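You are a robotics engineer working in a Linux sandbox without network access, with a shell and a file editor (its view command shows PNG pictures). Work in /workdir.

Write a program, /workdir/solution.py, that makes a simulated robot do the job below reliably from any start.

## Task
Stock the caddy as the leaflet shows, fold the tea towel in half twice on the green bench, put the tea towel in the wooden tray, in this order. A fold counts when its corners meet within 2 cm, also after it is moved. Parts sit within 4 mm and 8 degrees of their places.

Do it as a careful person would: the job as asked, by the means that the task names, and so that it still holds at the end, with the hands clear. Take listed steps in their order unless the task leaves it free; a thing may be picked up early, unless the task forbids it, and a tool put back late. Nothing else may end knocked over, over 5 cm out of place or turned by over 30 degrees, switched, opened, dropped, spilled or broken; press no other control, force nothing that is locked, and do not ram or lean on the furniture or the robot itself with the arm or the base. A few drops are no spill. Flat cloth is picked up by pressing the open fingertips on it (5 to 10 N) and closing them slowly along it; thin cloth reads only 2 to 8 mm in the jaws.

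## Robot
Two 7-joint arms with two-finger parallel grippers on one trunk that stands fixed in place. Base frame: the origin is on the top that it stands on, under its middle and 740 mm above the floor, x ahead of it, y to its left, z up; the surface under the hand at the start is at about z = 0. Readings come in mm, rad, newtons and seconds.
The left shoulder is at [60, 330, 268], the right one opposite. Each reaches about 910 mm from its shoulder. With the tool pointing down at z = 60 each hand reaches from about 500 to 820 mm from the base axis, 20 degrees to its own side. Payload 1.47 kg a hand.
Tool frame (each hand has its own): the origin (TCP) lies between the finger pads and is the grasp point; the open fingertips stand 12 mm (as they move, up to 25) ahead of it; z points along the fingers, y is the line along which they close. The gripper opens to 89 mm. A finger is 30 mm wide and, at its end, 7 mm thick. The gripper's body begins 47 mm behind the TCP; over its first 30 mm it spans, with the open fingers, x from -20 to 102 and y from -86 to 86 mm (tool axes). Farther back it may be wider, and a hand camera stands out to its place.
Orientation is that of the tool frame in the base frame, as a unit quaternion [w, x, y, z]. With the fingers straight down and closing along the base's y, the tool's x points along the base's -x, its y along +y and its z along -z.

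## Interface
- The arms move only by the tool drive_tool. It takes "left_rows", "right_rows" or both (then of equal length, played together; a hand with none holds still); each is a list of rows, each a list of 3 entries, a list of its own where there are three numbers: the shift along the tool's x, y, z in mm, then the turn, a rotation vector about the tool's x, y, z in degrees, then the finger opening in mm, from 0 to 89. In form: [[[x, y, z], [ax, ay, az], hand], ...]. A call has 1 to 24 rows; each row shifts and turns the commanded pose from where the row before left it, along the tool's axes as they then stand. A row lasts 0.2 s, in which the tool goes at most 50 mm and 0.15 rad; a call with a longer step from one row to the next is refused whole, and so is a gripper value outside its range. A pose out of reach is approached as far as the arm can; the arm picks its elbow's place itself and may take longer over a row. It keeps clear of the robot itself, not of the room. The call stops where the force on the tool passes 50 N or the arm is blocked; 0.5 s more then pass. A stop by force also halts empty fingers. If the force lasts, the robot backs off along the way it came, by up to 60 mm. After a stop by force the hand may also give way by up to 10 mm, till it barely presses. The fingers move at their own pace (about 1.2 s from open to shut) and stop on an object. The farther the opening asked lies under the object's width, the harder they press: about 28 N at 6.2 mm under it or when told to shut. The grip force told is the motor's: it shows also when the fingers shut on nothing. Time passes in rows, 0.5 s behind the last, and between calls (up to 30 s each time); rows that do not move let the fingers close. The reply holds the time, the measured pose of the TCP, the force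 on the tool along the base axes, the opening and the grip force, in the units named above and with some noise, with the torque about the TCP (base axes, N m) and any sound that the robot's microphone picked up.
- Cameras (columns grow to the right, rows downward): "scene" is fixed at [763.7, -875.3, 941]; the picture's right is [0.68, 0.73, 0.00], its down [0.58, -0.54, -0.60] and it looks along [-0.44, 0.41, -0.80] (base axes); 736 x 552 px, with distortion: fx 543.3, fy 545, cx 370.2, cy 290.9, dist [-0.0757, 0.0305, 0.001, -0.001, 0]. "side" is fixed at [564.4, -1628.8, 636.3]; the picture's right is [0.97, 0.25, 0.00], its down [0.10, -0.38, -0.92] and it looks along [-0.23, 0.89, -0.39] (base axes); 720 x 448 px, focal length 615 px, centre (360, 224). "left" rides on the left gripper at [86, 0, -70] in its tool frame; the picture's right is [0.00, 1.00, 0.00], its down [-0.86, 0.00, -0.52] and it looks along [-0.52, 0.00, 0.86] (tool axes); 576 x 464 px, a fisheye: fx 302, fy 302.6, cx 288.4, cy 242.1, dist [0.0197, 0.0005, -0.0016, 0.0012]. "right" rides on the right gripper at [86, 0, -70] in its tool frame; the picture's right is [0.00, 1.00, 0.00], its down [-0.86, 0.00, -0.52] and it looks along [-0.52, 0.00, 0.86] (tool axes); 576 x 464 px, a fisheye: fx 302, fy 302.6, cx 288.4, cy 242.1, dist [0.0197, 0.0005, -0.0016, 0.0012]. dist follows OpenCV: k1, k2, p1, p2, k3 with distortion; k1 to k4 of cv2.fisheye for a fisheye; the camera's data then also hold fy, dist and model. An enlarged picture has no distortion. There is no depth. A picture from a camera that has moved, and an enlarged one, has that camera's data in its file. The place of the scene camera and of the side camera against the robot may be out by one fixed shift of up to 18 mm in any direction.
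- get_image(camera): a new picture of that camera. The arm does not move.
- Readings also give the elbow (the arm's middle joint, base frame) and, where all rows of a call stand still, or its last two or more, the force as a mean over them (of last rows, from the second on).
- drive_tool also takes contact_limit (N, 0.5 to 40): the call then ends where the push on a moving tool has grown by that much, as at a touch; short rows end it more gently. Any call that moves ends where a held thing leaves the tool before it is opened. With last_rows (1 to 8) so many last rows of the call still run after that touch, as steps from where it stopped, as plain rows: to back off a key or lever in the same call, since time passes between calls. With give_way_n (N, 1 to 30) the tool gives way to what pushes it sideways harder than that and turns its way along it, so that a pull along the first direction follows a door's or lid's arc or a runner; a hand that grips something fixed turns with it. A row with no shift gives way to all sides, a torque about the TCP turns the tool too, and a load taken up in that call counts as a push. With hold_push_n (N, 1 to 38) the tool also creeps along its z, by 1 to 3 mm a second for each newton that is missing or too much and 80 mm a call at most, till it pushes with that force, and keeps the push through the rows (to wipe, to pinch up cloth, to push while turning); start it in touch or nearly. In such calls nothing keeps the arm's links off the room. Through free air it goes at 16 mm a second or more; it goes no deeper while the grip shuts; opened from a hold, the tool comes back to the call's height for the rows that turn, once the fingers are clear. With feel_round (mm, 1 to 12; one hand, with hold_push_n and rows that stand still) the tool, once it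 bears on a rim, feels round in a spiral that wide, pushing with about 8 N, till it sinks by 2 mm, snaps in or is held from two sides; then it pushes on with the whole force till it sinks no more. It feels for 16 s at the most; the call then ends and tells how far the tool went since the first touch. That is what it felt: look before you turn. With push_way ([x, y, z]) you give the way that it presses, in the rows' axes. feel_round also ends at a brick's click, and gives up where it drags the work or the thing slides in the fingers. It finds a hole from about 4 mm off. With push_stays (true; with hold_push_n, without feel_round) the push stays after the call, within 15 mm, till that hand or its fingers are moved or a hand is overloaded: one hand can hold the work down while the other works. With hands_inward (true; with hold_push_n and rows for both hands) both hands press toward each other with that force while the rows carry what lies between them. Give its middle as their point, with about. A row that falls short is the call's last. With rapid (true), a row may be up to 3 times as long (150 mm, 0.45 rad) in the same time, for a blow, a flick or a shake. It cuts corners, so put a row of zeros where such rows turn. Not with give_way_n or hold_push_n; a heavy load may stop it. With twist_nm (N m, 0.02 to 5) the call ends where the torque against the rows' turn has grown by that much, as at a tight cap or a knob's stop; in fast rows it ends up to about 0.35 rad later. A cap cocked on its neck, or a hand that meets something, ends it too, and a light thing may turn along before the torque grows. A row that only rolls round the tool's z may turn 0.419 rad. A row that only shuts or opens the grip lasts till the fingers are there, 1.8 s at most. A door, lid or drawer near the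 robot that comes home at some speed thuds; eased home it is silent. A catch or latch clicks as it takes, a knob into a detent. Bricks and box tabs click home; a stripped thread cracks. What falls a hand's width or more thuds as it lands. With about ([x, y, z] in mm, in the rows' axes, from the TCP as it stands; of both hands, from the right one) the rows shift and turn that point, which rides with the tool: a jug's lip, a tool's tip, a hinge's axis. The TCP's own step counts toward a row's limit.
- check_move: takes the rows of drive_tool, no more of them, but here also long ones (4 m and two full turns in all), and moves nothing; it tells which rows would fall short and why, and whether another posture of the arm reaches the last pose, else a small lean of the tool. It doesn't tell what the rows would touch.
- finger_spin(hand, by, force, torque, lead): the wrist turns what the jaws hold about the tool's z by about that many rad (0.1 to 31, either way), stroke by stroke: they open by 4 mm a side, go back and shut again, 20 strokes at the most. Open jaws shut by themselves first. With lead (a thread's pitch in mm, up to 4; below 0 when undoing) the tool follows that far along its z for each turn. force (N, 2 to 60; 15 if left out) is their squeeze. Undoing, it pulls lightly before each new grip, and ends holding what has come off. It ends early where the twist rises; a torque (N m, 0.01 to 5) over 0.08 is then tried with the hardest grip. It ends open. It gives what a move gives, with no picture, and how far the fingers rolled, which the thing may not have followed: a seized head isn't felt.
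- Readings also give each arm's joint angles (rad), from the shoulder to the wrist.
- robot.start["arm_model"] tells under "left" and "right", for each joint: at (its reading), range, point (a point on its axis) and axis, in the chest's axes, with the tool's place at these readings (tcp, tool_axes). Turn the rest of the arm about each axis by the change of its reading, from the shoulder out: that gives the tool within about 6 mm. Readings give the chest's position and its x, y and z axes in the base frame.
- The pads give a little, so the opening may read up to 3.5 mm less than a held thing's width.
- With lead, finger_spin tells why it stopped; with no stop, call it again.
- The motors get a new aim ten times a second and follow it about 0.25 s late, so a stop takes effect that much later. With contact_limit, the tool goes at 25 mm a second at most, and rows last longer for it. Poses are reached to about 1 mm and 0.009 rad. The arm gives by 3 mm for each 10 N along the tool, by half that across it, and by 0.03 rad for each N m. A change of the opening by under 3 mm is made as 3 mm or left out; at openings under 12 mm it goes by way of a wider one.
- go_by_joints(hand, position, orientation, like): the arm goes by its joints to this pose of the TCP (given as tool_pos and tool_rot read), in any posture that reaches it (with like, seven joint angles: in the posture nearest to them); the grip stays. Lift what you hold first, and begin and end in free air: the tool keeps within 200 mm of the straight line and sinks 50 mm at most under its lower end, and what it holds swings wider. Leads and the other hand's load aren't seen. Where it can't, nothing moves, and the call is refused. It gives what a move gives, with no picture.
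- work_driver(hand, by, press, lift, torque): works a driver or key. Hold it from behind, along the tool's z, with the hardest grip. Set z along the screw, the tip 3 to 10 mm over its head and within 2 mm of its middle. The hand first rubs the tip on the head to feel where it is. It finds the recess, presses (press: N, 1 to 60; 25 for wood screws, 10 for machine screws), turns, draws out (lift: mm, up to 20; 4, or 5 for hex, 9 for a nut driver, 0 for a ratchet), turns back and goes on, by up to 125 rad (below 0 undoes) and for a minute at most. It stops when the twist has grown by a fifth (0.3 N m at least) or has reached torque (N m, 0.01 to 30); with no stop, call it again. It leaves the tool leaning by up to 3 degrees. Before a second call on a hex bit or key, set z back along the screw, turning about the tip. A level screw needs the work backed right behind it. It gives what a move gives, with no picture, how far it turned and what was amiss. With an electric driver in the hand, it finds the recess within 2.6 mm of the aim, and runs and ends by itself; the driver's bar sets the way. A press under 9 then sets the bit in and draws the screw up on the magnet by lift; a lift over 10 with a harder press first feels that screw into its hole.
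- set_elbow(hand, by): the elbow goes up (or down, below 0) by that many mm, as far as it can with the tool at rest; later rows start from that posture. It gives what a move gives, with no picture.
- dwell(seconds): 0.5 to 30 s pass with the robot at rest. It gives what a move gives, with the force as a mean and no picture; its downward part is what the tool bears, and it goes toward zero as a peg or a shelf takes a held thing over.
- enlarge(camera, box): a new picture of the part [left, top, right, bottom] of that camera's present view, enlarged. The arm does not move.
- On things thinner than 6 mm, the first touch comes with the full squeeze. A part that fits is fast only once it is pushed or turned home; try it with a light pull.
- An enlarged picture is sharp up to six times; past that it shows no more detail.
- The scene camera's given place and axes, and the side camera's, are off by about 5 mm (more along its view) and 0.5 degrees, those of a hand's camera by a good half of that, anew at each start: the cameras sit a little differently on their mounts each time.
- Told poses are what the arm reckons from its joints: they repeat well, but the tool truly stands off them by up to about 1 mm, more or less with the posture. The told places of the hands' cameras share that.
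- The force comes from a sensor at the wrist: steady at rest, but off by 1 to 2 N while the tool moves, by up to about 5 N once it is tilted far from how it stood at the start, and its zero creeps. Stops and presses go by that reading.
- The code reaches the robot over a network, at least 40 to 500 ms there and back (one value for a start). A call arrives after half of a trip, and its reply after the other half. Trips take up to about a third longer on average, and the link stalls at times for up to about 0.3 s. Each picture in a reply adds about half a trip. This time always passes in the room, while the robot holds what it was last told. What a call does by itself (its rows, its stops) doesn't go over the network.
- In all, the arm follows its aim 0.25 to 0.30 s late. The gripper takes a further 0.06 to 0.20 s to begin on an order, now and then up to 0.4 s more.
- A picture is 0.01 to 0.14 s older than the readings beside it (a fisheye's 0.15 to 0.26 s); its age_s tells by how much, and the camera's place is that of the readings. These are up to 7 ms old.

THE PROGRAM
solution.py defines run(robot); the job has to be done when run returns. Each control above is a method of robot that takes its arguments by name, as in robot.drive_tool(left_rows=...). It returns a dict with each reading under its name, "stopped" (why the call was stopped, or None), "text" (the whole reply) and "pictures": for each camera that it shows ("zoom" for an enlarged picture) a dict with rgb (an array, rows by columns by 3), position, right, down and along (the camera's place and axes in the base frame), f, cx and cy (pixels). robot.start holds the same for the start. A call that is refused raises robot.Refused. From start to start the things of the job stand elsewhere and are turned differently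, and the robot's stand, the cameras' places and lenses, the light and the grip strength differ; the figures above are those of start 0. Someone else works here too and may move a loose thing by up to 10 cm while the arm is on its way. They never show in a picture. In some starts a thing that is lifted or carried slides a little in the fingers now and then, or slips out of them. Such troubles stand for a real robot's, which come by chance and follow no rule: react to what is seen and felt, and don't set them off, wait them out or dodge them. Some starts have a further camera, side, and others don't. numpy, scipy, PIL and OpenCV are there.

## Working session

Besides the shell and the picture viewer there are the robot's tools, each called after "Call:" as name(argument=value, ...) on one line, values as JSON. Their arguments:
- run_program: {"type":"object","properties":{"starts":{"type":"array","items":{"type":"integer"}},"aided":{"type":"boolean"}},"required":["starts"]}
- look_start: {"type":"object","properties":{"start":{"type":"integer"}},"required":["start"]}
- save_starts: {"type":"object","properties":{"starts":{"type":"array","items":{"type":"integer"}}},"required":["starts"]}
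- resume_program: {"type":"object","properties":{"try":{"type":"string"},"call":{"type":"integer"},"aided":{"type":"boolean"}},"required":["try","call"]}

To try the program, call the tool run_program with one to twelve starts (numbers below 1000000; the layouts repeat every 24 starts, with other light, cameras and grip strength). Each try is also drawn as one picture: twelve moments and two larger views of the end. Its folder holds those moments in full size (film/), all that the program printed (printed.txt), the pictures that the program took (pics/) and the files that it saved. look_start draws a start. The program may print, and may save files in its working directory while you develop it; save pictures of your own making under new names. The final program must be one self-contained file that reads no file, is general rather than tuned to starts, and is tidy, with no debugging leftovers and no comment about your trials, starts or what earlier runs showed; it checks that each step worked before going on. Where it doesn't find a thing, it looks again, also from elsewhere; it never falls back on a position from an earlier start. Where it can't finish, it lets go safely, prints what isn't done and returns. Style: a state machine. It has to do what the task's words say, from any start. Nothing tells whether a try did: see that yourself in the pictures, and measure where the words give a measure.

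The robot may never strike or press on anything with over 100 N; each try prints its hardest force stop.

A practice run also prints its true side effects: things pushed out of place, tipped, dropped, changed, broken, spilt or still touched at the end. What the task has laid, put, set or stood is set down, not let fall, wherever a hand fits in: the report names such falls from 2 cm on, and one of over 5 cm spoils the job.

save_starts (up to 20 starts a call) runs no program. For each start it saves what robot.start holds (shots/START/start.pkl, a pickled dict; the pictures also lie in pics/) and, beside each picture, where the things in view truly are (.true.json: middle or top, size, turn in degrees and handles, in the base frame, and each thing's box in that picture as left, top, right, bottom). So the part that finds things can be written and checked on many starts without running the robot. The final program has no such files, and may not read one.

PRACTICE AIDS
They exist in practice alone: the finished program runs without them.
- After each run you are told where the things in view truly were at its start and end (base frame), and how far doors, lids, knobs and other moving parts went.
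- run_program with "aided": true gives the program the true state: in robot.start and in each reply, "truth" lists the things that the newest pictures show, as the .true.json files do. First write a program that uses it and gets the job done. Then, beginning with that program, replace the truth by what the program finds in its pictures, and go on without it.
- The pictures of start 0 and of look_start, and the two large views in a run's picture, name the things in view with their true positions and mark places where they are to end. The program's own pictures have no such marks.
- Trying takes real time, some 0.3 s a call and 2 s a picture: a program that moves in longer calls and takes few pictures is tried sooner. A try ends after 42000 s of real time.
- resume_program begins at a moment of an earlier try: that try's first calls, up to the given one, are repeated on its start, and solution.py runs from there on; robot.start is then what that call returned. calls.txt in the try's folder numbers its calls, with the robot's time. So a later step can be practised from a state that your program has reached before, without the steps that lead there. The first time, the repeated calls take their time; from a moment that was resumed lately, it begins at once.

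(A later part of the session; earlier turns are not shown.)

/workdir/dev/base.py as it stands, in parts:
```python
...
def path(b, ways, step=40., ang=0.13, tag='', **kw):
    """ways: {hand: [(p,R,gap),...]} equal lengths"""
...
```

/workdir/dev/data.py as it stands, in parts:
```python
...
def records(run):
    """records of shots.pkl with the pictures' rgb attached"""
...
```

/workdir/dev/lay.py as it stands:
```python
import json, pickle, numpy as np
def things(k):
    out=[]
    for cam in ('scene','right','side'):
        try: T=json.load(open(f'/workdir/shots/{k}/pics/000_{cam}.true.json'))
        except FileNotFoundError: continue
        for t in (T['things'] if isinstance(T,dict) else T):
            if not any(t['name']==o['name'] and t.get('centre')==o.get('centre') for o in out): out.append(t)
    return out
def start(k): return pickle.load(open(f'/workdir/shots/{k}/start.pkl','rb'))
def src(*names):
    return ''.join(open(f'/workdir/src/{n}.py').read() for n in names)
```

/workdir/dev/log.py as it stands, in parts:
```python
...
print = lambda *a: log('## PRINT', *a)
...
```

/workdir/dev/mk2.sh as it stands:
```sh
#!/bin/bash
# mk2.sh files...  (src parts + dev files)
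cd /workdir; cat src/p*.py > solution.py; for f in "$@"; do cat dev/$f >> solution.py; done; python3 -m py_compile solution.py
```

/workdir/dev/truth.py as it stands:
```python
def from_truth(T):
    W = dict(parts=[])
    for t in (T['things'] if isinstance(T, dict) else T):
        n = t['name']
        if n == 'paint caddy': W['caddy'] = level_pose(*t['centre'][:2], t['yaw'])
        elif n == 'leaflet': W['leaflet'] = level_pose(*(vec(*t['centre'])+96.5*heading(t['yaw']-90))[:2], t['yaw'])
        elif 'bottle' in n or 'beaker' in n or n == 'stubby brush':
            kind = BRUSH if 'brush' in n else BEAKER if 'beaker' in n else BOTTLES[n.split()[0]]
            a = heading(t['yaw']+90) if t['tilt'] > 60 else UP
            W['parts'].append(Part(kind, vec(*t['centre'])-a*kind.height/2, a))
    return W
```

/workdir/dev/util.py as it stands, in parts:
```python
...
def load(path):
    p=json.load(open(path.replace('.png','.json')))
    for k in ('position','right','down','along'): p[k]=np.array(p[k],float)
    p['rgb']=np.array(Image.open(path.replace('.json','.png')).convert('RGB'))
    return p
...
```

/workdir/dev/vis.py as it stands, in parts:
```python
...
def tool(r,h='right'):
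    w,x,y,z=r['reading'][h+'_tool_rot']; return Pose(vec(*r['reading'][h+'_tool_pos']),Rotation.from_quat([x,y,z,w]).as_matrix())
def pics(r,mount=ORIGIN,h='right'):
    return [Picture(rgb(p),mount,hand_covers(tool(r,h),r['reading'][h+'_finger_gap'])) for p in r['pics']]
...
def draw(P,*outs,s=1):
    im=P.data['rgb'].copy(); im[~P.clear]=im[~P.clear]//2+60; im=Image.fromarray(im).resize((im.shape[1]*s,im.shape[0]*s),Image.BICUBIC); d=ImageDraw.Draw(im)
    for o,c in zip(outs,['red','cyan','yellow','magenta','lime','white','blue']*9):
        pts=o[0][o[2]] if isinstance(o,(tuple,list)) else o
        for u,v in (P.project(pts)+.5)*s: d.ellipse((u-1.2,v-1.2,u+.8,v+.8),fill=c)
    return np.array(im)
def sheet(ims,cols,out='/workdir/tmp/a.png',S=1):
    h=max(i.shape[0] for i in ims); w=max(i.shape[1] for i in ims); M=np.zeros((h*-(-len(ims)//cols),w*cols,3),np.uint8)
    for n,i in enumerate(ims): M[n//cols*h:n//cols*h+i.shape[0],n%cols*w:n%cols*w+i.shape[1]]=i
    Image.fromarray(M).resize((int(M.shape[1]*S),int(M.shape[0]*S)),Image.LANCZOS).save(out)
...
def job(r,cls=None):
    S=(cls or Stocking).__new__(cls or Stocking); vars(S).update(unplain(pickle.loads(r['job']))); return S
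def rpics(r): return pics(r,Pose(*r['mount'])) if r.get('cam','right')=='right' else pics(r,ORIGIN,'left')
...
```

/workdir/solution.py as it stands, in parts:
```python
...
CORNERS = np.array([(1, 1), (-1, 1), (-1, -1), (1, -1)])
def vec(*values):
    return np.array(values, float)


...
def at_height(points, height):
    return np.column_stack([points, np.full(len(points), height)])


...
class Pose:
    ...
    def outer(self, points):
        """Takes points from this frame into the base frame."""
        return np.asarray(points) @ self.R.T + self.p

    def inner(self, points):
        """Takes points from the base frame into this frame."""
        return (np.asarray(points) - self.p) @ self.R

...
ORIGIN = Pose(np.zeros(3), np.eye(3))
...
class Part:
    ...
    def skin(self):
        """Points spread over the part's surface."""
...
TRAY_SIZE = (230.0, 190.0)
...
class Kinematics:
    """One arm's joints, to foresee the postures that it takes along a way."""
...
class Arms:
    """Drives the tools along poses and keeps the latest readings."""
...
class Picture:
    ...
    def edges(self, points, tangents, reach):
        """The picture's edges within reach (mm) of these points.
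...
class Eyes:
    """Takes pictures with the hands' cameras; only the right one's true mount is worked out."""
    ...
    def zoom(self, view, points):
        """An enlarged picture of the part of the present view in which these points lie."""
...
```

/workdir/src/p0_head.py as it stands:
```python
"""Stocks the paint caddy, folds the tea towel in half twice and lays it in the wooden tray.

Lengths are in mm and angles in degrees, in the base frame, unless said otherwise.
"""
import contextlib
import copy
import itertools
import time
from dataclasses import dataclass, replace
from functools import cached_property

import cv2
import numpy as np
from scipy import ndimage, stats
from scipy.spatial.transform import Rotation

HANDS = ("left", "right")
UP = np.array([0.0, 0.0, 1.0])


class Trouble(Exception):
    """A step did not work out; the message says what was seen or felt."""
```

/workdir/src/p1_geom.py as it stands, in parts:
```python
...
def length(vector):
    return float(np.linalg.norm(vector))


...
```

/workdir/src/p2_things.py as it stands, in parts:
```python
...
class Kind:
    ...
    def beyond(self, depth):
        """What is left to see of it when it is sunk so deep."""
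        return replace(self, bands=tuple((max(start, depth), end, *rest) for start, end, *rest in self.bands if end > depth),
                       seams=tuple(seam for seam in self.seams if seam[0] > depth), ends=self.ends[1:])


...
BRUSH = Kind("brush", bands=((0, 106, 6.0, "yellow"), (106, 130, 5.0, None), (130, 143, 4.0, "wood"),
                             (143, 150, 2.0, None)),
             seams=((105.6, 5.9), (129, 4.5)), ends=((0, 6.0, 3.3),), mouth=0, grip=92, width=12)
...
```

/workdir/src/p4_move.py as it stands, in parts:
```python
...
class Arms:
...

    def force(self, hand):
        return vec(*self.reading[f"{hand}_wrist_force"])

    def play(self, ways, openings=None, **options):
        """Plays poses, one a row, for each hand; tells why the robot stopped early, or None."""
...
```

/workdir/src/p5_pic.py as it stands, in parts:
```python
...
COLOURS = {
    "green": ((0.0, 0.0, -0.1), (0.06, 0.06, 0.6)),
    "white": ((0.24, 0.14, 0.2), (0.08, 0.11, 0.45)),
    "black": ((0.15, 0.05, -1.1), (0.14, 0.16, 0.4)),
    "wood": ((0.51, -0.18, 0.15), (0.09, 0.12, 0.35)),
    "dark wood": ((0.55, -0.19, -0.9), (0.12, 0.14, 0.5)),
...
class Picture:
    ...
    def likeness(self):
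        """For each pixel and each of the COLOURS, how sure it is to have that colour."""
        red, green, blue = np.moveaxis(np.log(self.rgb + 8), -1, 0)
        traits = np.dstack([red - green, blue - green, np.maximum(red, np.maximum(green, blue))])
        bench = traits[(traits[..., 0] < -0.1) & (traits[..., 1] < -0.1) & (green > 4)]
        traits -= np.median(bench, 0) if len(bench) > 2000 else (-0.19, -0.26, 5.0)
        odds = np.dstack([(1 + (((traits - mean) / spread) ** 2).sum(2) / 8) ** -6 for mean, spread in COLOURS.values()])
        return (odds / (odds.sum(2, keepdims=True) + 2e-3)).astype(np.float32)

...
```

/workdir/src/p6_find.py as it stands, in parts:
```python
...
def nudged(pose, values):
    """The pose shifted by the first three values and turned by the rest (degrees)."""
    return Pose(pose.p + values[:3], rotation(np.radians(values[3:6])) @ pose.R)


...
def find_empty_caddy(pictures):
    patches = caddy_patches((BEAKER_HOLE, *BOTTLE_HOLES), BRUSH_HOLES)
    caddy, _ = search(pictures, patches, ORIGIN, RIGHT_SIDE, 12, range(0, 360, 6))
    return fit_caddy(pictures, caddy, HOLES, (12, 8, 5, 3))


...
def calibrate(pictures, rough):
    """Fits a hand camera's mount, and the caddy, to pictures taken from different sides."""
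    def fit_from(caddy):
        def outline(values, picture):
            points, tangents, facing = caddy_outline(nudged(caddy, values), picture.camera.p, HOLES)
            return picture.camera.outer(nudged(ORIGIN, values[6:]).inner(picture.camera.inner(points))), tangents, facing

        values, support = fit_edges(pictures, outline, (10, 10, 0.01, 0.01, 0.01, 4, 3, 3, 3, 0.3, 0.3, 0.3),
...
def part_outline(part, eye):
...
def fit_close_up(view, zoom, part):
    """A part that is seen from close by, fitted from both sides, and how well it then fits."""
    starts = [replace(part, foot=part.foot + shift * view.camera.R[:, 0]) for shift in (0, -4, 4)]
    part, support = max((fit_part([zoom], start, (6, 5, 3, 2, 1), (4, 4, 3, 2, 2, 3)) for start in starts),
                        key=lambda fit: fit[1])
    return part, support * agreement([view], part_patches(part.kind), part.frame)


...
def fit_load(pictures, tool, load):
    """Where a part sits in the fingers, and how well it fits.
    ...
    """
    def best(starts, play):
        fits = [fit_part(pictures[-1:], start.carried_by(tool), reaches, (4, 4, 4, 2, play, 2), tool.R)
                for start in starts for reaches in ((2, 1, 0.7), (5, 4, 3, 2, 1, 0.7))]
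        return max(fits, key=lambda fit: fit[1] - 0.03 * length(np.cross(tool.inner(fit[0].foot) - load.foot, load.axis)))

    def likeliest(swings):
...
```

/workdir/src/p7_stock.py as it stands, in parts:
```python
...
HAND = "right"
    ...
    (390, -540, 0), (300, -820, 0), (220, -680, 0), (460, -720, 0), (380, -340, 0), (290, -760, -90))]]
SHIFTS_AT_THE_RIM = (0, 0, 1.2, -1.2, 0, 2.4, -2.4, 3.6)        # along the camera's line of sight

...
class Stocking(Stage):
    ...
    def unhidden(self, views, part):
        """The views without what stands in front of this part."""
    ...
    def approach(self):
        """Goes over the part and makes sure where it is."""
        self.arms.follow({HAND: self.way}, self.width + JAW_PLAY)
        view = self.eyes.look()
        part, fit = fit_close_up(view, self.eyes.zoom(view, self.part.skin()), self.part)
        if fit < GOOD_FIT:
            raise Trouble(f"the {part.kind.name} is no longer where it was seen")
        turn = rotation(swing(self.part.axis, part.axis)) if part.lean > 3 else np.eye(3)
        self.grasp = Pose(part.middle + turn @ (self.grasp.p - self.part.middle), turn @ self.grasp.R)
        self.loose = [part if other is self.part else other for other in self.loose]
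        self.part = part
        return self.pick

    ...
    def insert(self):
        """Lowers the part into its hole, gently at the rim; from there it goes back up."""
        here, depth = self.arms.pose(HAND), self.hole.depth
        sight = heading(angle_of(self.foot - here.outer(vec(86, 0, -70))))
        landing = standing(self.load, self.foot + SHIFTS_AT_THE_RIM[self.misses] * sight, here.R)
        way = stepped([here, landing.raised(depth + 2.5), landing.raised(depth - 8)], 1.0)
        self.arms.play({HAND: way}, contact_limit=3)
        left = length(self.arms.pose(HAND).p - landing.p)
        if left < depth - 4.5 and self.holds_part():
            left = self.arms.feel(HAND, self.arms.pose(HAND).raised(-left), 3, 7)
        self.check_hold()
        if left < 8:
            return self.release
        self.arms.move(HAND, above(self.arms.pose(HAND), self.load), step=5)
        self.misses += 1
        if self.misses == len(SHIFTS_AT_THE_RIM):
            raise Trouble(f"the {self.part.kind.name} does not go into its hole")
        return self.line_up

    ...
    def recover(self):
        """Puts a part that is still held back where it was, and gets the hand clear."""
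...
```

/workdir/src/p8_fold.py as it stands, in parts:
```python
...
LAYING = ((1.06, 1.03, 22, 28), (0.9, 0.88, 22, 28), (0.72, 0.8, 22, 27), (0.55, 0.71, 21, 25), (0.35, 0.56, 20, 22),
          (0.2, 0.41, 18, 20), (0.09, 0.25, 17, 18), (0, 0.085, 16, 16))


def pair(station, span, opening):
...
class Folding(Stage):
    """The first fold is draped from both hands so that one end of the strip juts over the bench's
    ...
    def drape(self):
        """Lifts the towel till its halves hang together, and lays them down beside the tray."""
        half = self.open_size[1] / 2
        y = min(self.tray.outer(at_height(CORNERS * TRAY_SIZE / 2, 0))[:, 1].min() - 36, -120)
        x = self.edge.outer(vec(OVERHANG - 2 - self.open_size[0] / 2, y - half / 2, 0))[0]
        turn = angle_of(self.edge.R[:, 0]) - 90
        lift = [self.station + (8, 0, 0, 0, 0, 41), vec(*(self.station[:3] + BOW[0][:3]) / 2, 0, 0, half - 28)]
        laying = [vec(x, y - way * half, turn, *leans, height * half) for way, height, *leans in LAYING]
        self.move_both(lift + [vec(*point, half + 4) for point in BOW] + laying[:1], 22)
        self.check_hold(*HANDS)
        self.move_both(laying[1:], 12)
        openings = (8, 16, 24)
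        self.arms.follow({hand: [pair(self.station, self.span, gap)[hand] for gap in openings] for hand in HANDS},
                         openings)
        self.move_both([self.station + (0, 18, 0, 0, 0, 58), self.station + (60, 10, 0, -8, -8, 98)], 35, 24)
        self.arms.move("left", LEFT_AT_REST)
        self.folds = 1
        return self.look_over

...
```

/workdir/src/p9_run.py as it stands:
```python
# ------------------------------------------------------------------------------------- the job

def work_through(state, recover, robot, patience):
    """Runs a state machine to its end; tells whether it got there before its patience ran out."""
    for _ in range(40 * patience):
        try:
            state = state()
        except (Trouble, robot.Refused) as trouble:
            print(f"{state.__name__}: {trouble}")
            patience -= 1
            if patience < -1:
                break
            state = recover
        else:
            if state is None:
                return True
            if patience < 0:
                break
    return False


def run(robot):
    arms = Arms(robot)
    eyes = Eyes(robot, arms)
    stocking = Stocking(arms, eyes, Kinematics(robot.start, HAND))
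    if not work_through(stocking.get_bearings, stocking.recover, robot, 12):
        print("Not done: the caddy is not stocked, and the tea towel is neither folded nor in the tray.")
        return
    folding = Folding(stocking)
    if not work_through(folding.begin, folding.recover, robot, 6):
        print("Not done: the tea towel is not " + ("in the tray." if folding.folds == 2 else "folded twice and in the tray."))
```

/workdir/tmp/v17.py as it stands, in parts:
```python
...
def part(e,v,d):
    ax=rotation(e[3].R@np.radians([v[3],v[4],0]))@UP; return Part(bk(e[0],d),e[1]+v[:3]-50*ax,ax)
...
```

```bash
cd /workdir; cp -r src bak/src_030; for k in 100 101 103 104 106 107; do echo "== $k"; grep "^## [PF]" runs/030_start$k/log.txt | cut -c4-110 | uniq -c; done; grep -A75 "FAULT" runs/030_start106/log.txt | grep -v "pic " | cut -c1-130 | sed -n '12,60p'; grep -A60 FAULT runs/030_start103/log.txt | grep "find_part\|close_up\|fit_load"
```

```text
== 100
      1 FAULT aside beaker
== 101
      1 FAULT aside purple bottle
      1 PRINT carry: stopped in row 7 (right hand): the held thing left the tool; the commanded pose is now the mea
== 103
      1 FAULT drop line_up purple bottle
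      1 PRINT line_up: dropped
== 104
      1 FAULT drop line_up orange bottle
      1 PRINT line_up: dropped
== 106
      1 FAULT drop line_up black bottle
      1 PRINT line_up: dropped
     12 PRINT approach: the black bottle is no longer where it was seen
      1 PRINT Not done: the caddy is not stocked, and the tea towel is neither folded nor in the tray.
== 107
      1 FAULT drop line_up purple bottle
      1 PRINT line_up: dropped
      fit_caddy [ 179.72 -626.2     0.59] d [ 0.05  0.   -0.21] fit 0.52
      find_part black bottle [ 200.05 -555.34   94.08] 0deg fit 0.23
>> choose 322.4 
   drive 327.9 r n5 [371.0, -690.2, 339.2] F[-0.3, 0.0, 0.2] g88.7(0.1) q[0.5, 0.6, -1.7, 1.6, 0.5, 1.6, -1.3]  
>> approach 327.9 black bottle
   drive 332.8 r n15 [188.9, -578.7, 207.4] F[-0.8, 1.1, 0.6] g36.4(0.0) q[0.5, 0.9, -2.0, 2.3, 0.6, 1.8, -0.6]  
      fit_close_up [ 189.7  -551.92   85.67] d [-1.4  -0.74  1.26] fit 0.17
## PRINT approach: the black bottle is no longer where it was seen
>> recover 332.8 
>> survey 332.8 
   drive 338.7 r n15 [370.0, -690.2, 340.9] F[0.3, 0.5, 0.4] g88.7(0.0) q[0.5, 0.6, -1.7, 1.6, 0.5, 1.6, -1.3]  
      fit_caddy [ 179.84 -626.02    0.92] d [0.13 0.18 0.32] fit 0.68
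>> choose 338.7 
>> approach 338.7 black bottle
   drive 344.1 r n15 [189.6, -578.2, 206.3] F[-0.6, 1.3, 0.2] g36.4(0.0) q[0.5, 0.9, -2.0, 2.3, 0.6, 1.8, -0.5]  
      fit_close_up [ 189.76 -551.09   86.04] d [-1.34  0.09  1.62] fit 0.20
## PRINT approach: the black bottle is no longer where it was seen
>> recover 344.1 
>> survey 344.1 
   drive 350.0 r n15 [371.5, -690.2, 339.6] F[-0.1, 0.4, -0.2] g88.7(0.0) q[0.5, 0.6, -1.7, 1.6, 0.5, 1.6, -1.3]  
      fit_caddy [ 179.48 -626.02    1.19] d [-0.36 -0.    0.27] fit 0.65
>> choose 350.0 
>> approach 350.0 black bottle
   drive 355.3 r n15 [189.6, -576.3, 206.9] F[-0.6, 1.1, 0.3] g36.7(0.0) q[0.5, 0.9, -2.0, 2.3, 0.6, 1.8, -0.5]  
      fit_close_up [ 189.79 -551.86   85.46] d [-1.31 -0.69  1.04] fit 0.19
## PRINT approach: the black bottle is no longer where it was seen
>> recover 355.3 
>> survey 355.3 
   drive 361.2 r n15 [370.4, -691.0, 339.9] F[-0.5, 0.2, 0.0] g88.7(0.2) q[0.5, 0.6, -1.7, 1.7, 0.5, 1.6, -1.2]  
      fit_caddy [ 179.75 -626.37    1.22] d [ 0.27 -0.35  0.03] fit 0.68
>> choose 361.2 
>> approach 361.2 black bottle
   drive 366.4 r n15 [189.8, -577.7, 207.1] F[-0.8, 0.8, 0.5] g36.7(0.1) q[0.5, 0.9, -2.0, 2.3, 0.6, 1.8, -0.5]  
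      fit_close_up [ 189.9  -551.21   85.96] d [-1.2  -0.04  1.54] fit 0.21
## PRINT approach: the black bottle is no longer where it was seen
>> recover 366.4 
>> survey 366.4 
   drive 372.2 r n15 [368.9, -690.8, 340.7] F[-1.2, 0.3, -0.8] g88.7(0.1) q[0.5, 0.6, -1.7, 1.7, 0.5, 1.6, -1.2]  
      fit_caddy [ 179.68 -626.18    1.25] d [-0.07  0.19  0.03] fit 0.69
>> choose 372.2 
>> approach 372.2 black bottle
   drive 377.5 r n15 [189.7, -577.3, 206.8] F[-0.7, 1.4, 0.3] g36.7(0.0) q[0.5, 0.8, -2.0, 2.3, 0.6, 1.8, -0.5]  
      fit_close_up [ 189.65 -551.51   86.4 ] d [-1.45 -0.33  1.98] fit 0.20
## PRINT approach: the black bottle is no longer where it was seen
>> recover 377.5 
>> survey 377.5 
   drive 383.4 r n15 [371.0, -690.2, 339.7] F[-0.7, -0.3, -0.4] g88.7(0.0) q[0.5, 0.5, -1.7, 1.6, 0.5, 1.6, -1.2]  
      fit_caddy [ 179.58 -626.08    0.85] d [-0.11  0.1  -0.4 ] fit 0.70
      find_part purple bottle [ 396.34 -667.07   17.19] 90deg fit 0.93
      fit_close_up [ 351.76 -688.45   52.66] d [-1.11 -2.31  1.65] fit 0.77
      fit_load [ -0.58   0.26 110.76] [ 0.01  0.02 -1.  ] d [-0.18  0.16  1.93] 1.5deg fit 0.95
      fit_load [ -0.91   0.21 110.64] [ 0.01  0.02 -1.  ] d [-0.33 -0.04 -0.12] 0.1deg fit 0.97
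      fit_close_up [ 396.16 -667.38   17.58] d [-0.18 -0.31  0.39] fit 0.82
      fit_load [54.8   2.23 52.09] [-0.86  0.   -0.52] d [0.36 2.23 1.13] 0.1deg fit 0.88
```

```bash
cd /workdir; grep -n "^def " dev/truth.py; cat > tmp/k4.py <<'E'
import sys; sys.path.insert(0,'/workdir/dev')
from vis import *
out=[];ims=[]
for run in ['/workdir/runs/030_start106']+sorted(glob.glob('/workdir/runs/028_*')):
    for n,r in enumerate([r for r in records(run) if r['tag']=='approach']):
        if '030' in run and n not in (7,8): continue
        J=job(r); P=rpics(r); 
        if J.part.kind is BRUSH and n: continue
        J.loose=[J.part if length(p.middle-J.part.middle)<1e-6 else p for p in J.loose]
        T=[np.array(t['centre']) for t in r['truth'] if J.part.kind.name.split()[0] in t['name']]
        a=fit_close_up(*P,J.part); U=J.unhidden(P,J.part); b=fit_close_up(*U,J.part)
        e=[min([length(x[0].middle-t) for t in T] or [99]) for x in (a,b)]
        out.append((a[1],b[1],*e))
        if '030' in run and not ims: ims=[draw(U[0]),draw(U[1],part_outline(b[0],U[1].camera.p))]
        if '030' in run or abs(a[1]-b[1])>.08 or abs(e[0]-e[1])>.5 or b[1]<.5: print(run[-12:],J.part.kind.name,np.round(out[-1],2))
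o=np.array(out); print(len(o),np.median(o,0)); sheet(ims,2,S=.7)
E
timeout 570 python3 tmp/k4.py
```

```text
1:def from_truth(T):
030_start106 black bottle [0.17 0.44 1.7  1.54]
030_start106 black bottle [0.2  0.45 2.25 1.35]
028_start105 beaker [ 0.    0.   67.01 67.01]
028_start109 brush [0.46 0.46 2.51 2.51]
66 [0.76 0.76 2.54 2.54]
```

View /workdir/tmp/a.png

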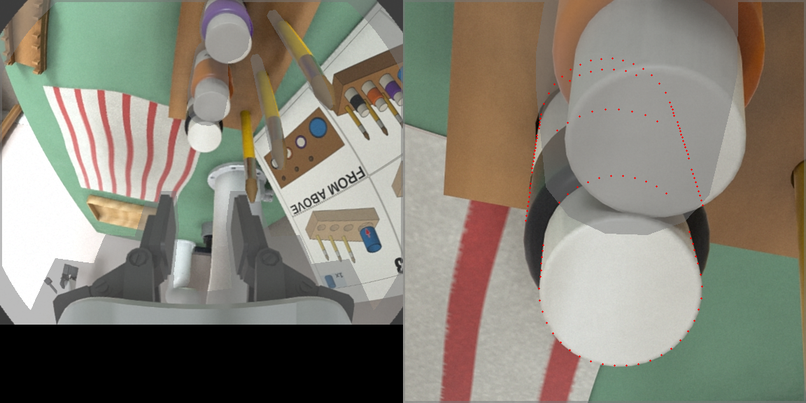

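```bash
cd /workdir; python3 - <<'E'
import glob,re
def sub(p,a,b):
    s=open(p).read(); assert s.count(a)==1,(p,a,s.count(a)); open(p,'w').write(s.replace(a,b))
sub('src/p7_stock.py','''        part, fit = fit_close_up(view, self.eyes.zoom(view, self.part.skin()), self.part)
''','''        pictures = self.unhidden([view, self.eyes.zoom(view, self.part.skin())], self.part)
        part, fit = fit_close_up(*pictures, self.part)
''')
sub('src/p7_stock.py','here.outer(vec(86, 0, -70))','here.outer(CAMERA_PLACE)')
sub('src/p7_stock.py','''SHIFTS_AT_THE_RIM =''','''CAMERA_PLACE = vec(86, 0, -70)                                  # in the tool frame
SHIFTS_AT_THE_RIM =''')
open('src/p9_run.py','w').write('''# ------------------------------------------------------------------------------------- the job

MOST_STATES = 400


def work_through(state, recover, robot, patience):
    """Runs a state machine; tells whether it came to its end before so many troubles had passed."""
    for _ in range(MOST_STATES):
        try:
            state = state()
        except (Trouble, robot.Refused) as trouble:
            print(f"{state.__name__}: {trouble}")
            state, patience = recover, patience - 1
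        if state is None:
            return True
        if patience < 0:
            break
    with contextlib.suppress(Trouble, robot.Refused):
        recover()
    return False


def run(robot):
    arms = Arms(robot)
    stocking = Stocking(arms, Eyes(robot, arms), Kinematics(robot.start, HAND))
    if not work_through(stocking.get_bearings, stocking.recover, robot, patience=12):
        print("Not done: the caddy is not stocked, and the tea towel is neither folded nor in the tray.")
        return
    folding = Folding(stocking)
    if not work_through(folding.begin, folding.recover, robot, patience=6):
        undone = "in the tray" if folding.folds == 2 else "folded twice, nor in the tray"
        print(f"Not done: the caddy is stocked, but the tea towel is not {undone}.")
        return
    print("Done: the caddy is stocked, and the tea towel lies folded in the tray.")
''')
sub('src/p0_head.py','''Lengths are in mm''','''Two state machines do the job, one after the other: Stocking and Folding. They find things in the
pictures of the hands' cameras, first by colour and then by fitting outlines to edges. A state that
sees or feels something amiss raises Trouble; the machine then lets go, gets clear and looks anew.

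Lengths are in mm''')
sub('src/p8_fold.py','''y = min(self.tray.outer(at_height(CORNERS * TRAY_SIZE / 2, 0))[:, 1].min() - 36, -120)''','''y = min(self.tray.outer(at_height(CORNERS * TRAY_SIZE / 2, 0))[:, 1].min() - 36, LAYING_REACH)''')
sub('src/p8_fold.py','''          (0.2, 0.41, 18, 20), (0.09, 0.25, 17, 18), (0, 0.085, 16, 16))
''','''          (0.2, 0.41, 18, 20), (0.09, 0.25, 17, 18), (0, 0.085, 16, 16))
LAYING_REACH = -120.0       # the greatest y to which both arms can follow that curve
''')
for f in sorted(glob.glob('src/p*.py')):
    s=open(f).read().strip('\n')+('\n' if 'p9' in f else '\n\n\n'); open(f,'w').write(s)
E
dev/mk2.sh; awk 'length>120{print FNR": "length}' solution.py; python3 - <<'E'
import ast,re,collections
src=open('/workdir/solution.py').read(); t=ast.parse(src)
names=collections.Counter(re.findall(r'[A-Za-z_]\w*',src))
defs=set()
for n in ast.walk(t):
    if isinstance(n,(ast.FunctionDef,ast.ClassDef)): defs.add(n.name)
    if isinstance(n,ast.Name) and isinstance(n.ctx,ast.Store): defs.add(n.id)
    if isinstance(n,ast.Attribute) and isinstance(n.ctx,ast.Store): defs.add(n.attr)
    if isinstance(n,ast.alias): defs.add(n.asname or n.name)
print('once:',[d for d in defs if names[d]<2])
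# unused locals / args, undefined globals
import builtins,symtable
def walk(s):
    for c in s.get_children():
        yield c; yield from walk(c)
top=symtable.symtable(src,'s','exec'); G={s.get_name() for s in top.get_symbols() if s.is_assigned() or s.is_imported() or s.is_namespace()}
for c in walk(top):
    for s in c.get_symbols():
        if s.is_global() and s.get_name() not in G and not hasattr(builtins,s.get_name()): print('undefined',c.get_name(),s.get_name())
for f in ast.walk(t):
    if isinstance(f,ast.FunctionDef):
        loads={n.id for n in ast.walk(f) if isinstance(n,ast.Name) and isinstance(n.ctx,ast.Load)}
        st={n.id for n in ast.walk(f) if isinstance(n,ast.Name) and isinstance(n.ctx,ast.Store)}|{a.arg for a in f.args.args}
        u=[x for x in st-loads if x not in('_','self')]
        if u: print('unused',f.name,u)
E
wc solution.py
```

```text
204: 125
702: 121
923: 121
1033: 122
once: ['force', 'run']
 1827 10315 87423 solution.py
```

```bash
cd /workdir; python3 - <<'E'
def sub(p,a,b):
    s=open(p).read(); assert s.count(a)==1,(p,a,s.count(a)); open(p,'w').write(s.replace(a,b))
sub('src/p4_move.py','''    def force(self, hand):
        return vec(*self.reading[f"{hand}_wrist_force"])

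''','')
sub('src/p2_things.py','''        return replace(self, bands=tuple((max(start, depth), end, *rest) for start, end, *rest in self.bands if end > depth),
                       seams=tuple(seam for seam in self.seams if seam[0] > depth), ends=self.ends[1:])
''','''        bands = tuple((max(start, depth), end, *rest) for start, end, *rest in self.bands if end > depth)
        seams = tuple(seam for seam in self.seams if seam[0] > depth)
        return replace(self, bands=bands, seams=seams, ends=self.ends[1:])
''')
sub('src/p5_pic.py','''        odds = np.dstack([(1 + (((traits - mean) / spread) ** 2).sum(2) / 8) ** -6 for mean, spread in COLOURS.values()])
''','''        distances = np.dstack([(((traits - mean) / spread) ** 2).sum(2) for mean, spread in COLOURS.values()])
        odds = (1 + distances / 8) ** -6
''')
sub('src/p6_find.py','''            return picture.camera.outer(nudged(ORIGIN, values[6:]).inner(picture.camera.inner(points))), tangents, facing
''','''            as_seen = nudged(ORIGIN, values[6:]).inner(picture.camera.inner(points))
            return picture.camera.outer(as_seen), tangents, facing
''')
sub('src/p6_find.py','''    def best(starts, play):
''','''    def merit(fit):
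        return fit[1] - 0.03 * length(np.cross(tool.inner(fit[0].foot) - load.foot, load.axis))

    def best(starts, play):
''')
sub('src/p6_find.py','''        return max(fits, key=lambda fit: fit[1] - 0.03 * length(np.cross(tool.inner(fit[0].foot) - load.foot, load.axis)))
''','''        return max(fits, key=merit)
''')
E
dev/mk2.sh; awk 'length>120{print FNR": "length}' solution.py; grep -n "^# ---" solution.py; timeout 500 python3 dev/mock3.py 0 2>&1 | tail -3 | cut -c1-200; python3 - <<'E'
import sys; sys.path.insert(0,'/workdir/dev')
from vis import *
R=records('/workdir/runs/028_start103'); 
r=[r for r in R if r['tag']=='pick'][0]; J=job(r); print(fit_load(rpics(r),tool(r),J.load))
V=[pics(r)[0] for r in R[:3]]; print(calibrate(V,find_empty_caddy(V)[0])[2], BRUSH.beyond(39))
E
cp -r src bak/src_031
```

```text
29:# ------------------------------------------------------------------------------------ geometry
177:# -------------------------------------------------------------------------------------- things
332:# ------------------------------------------------------------------------------------ planning
560:# -------------------------------------------------------------------------------------- motion
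625:# ------------------------------------------------------------------------------------ pictures
845:# --------------------------------------------------------------------------------- finding things
1161:# --------------------------------------------------------------------------- stocking the caddy
1492:# ---------------------------------------------------------------------------- folding the towel
1797:# ------------------------------------------------------------------------------------- the job
lift_out 111
lay_in_tray 131
look_over 144
(Part(kind=Kind(name='brush', bands=((0, 106, 6.0, 'yellow'), (106, 130, 5.0, None), (130, 143, 4.0, 'wood'), (143, 150, 2.0, None)), seams=((105.6, 5.9), (129, 4.5)), ends=((0, 6.0, 3.3),), mouth=0, grip=92, width=12), foot=array([49.28,  1.92, 59.24]), axis=array([-0.79, -0.  , -0.62])), np.float64(0.9857142857142858))
0.9904648390941597 Kind(name='brush', bands=((39, 106, 6.0, 'yellow'), (106, 130, 5.0, None), (130, 143, 4.0, 'wood'), (143, 150, 2.0, None)), seams=((105.6, 5.9), (129, 4.5)), ends=(), mouth=0, grip=92, width=12)
```

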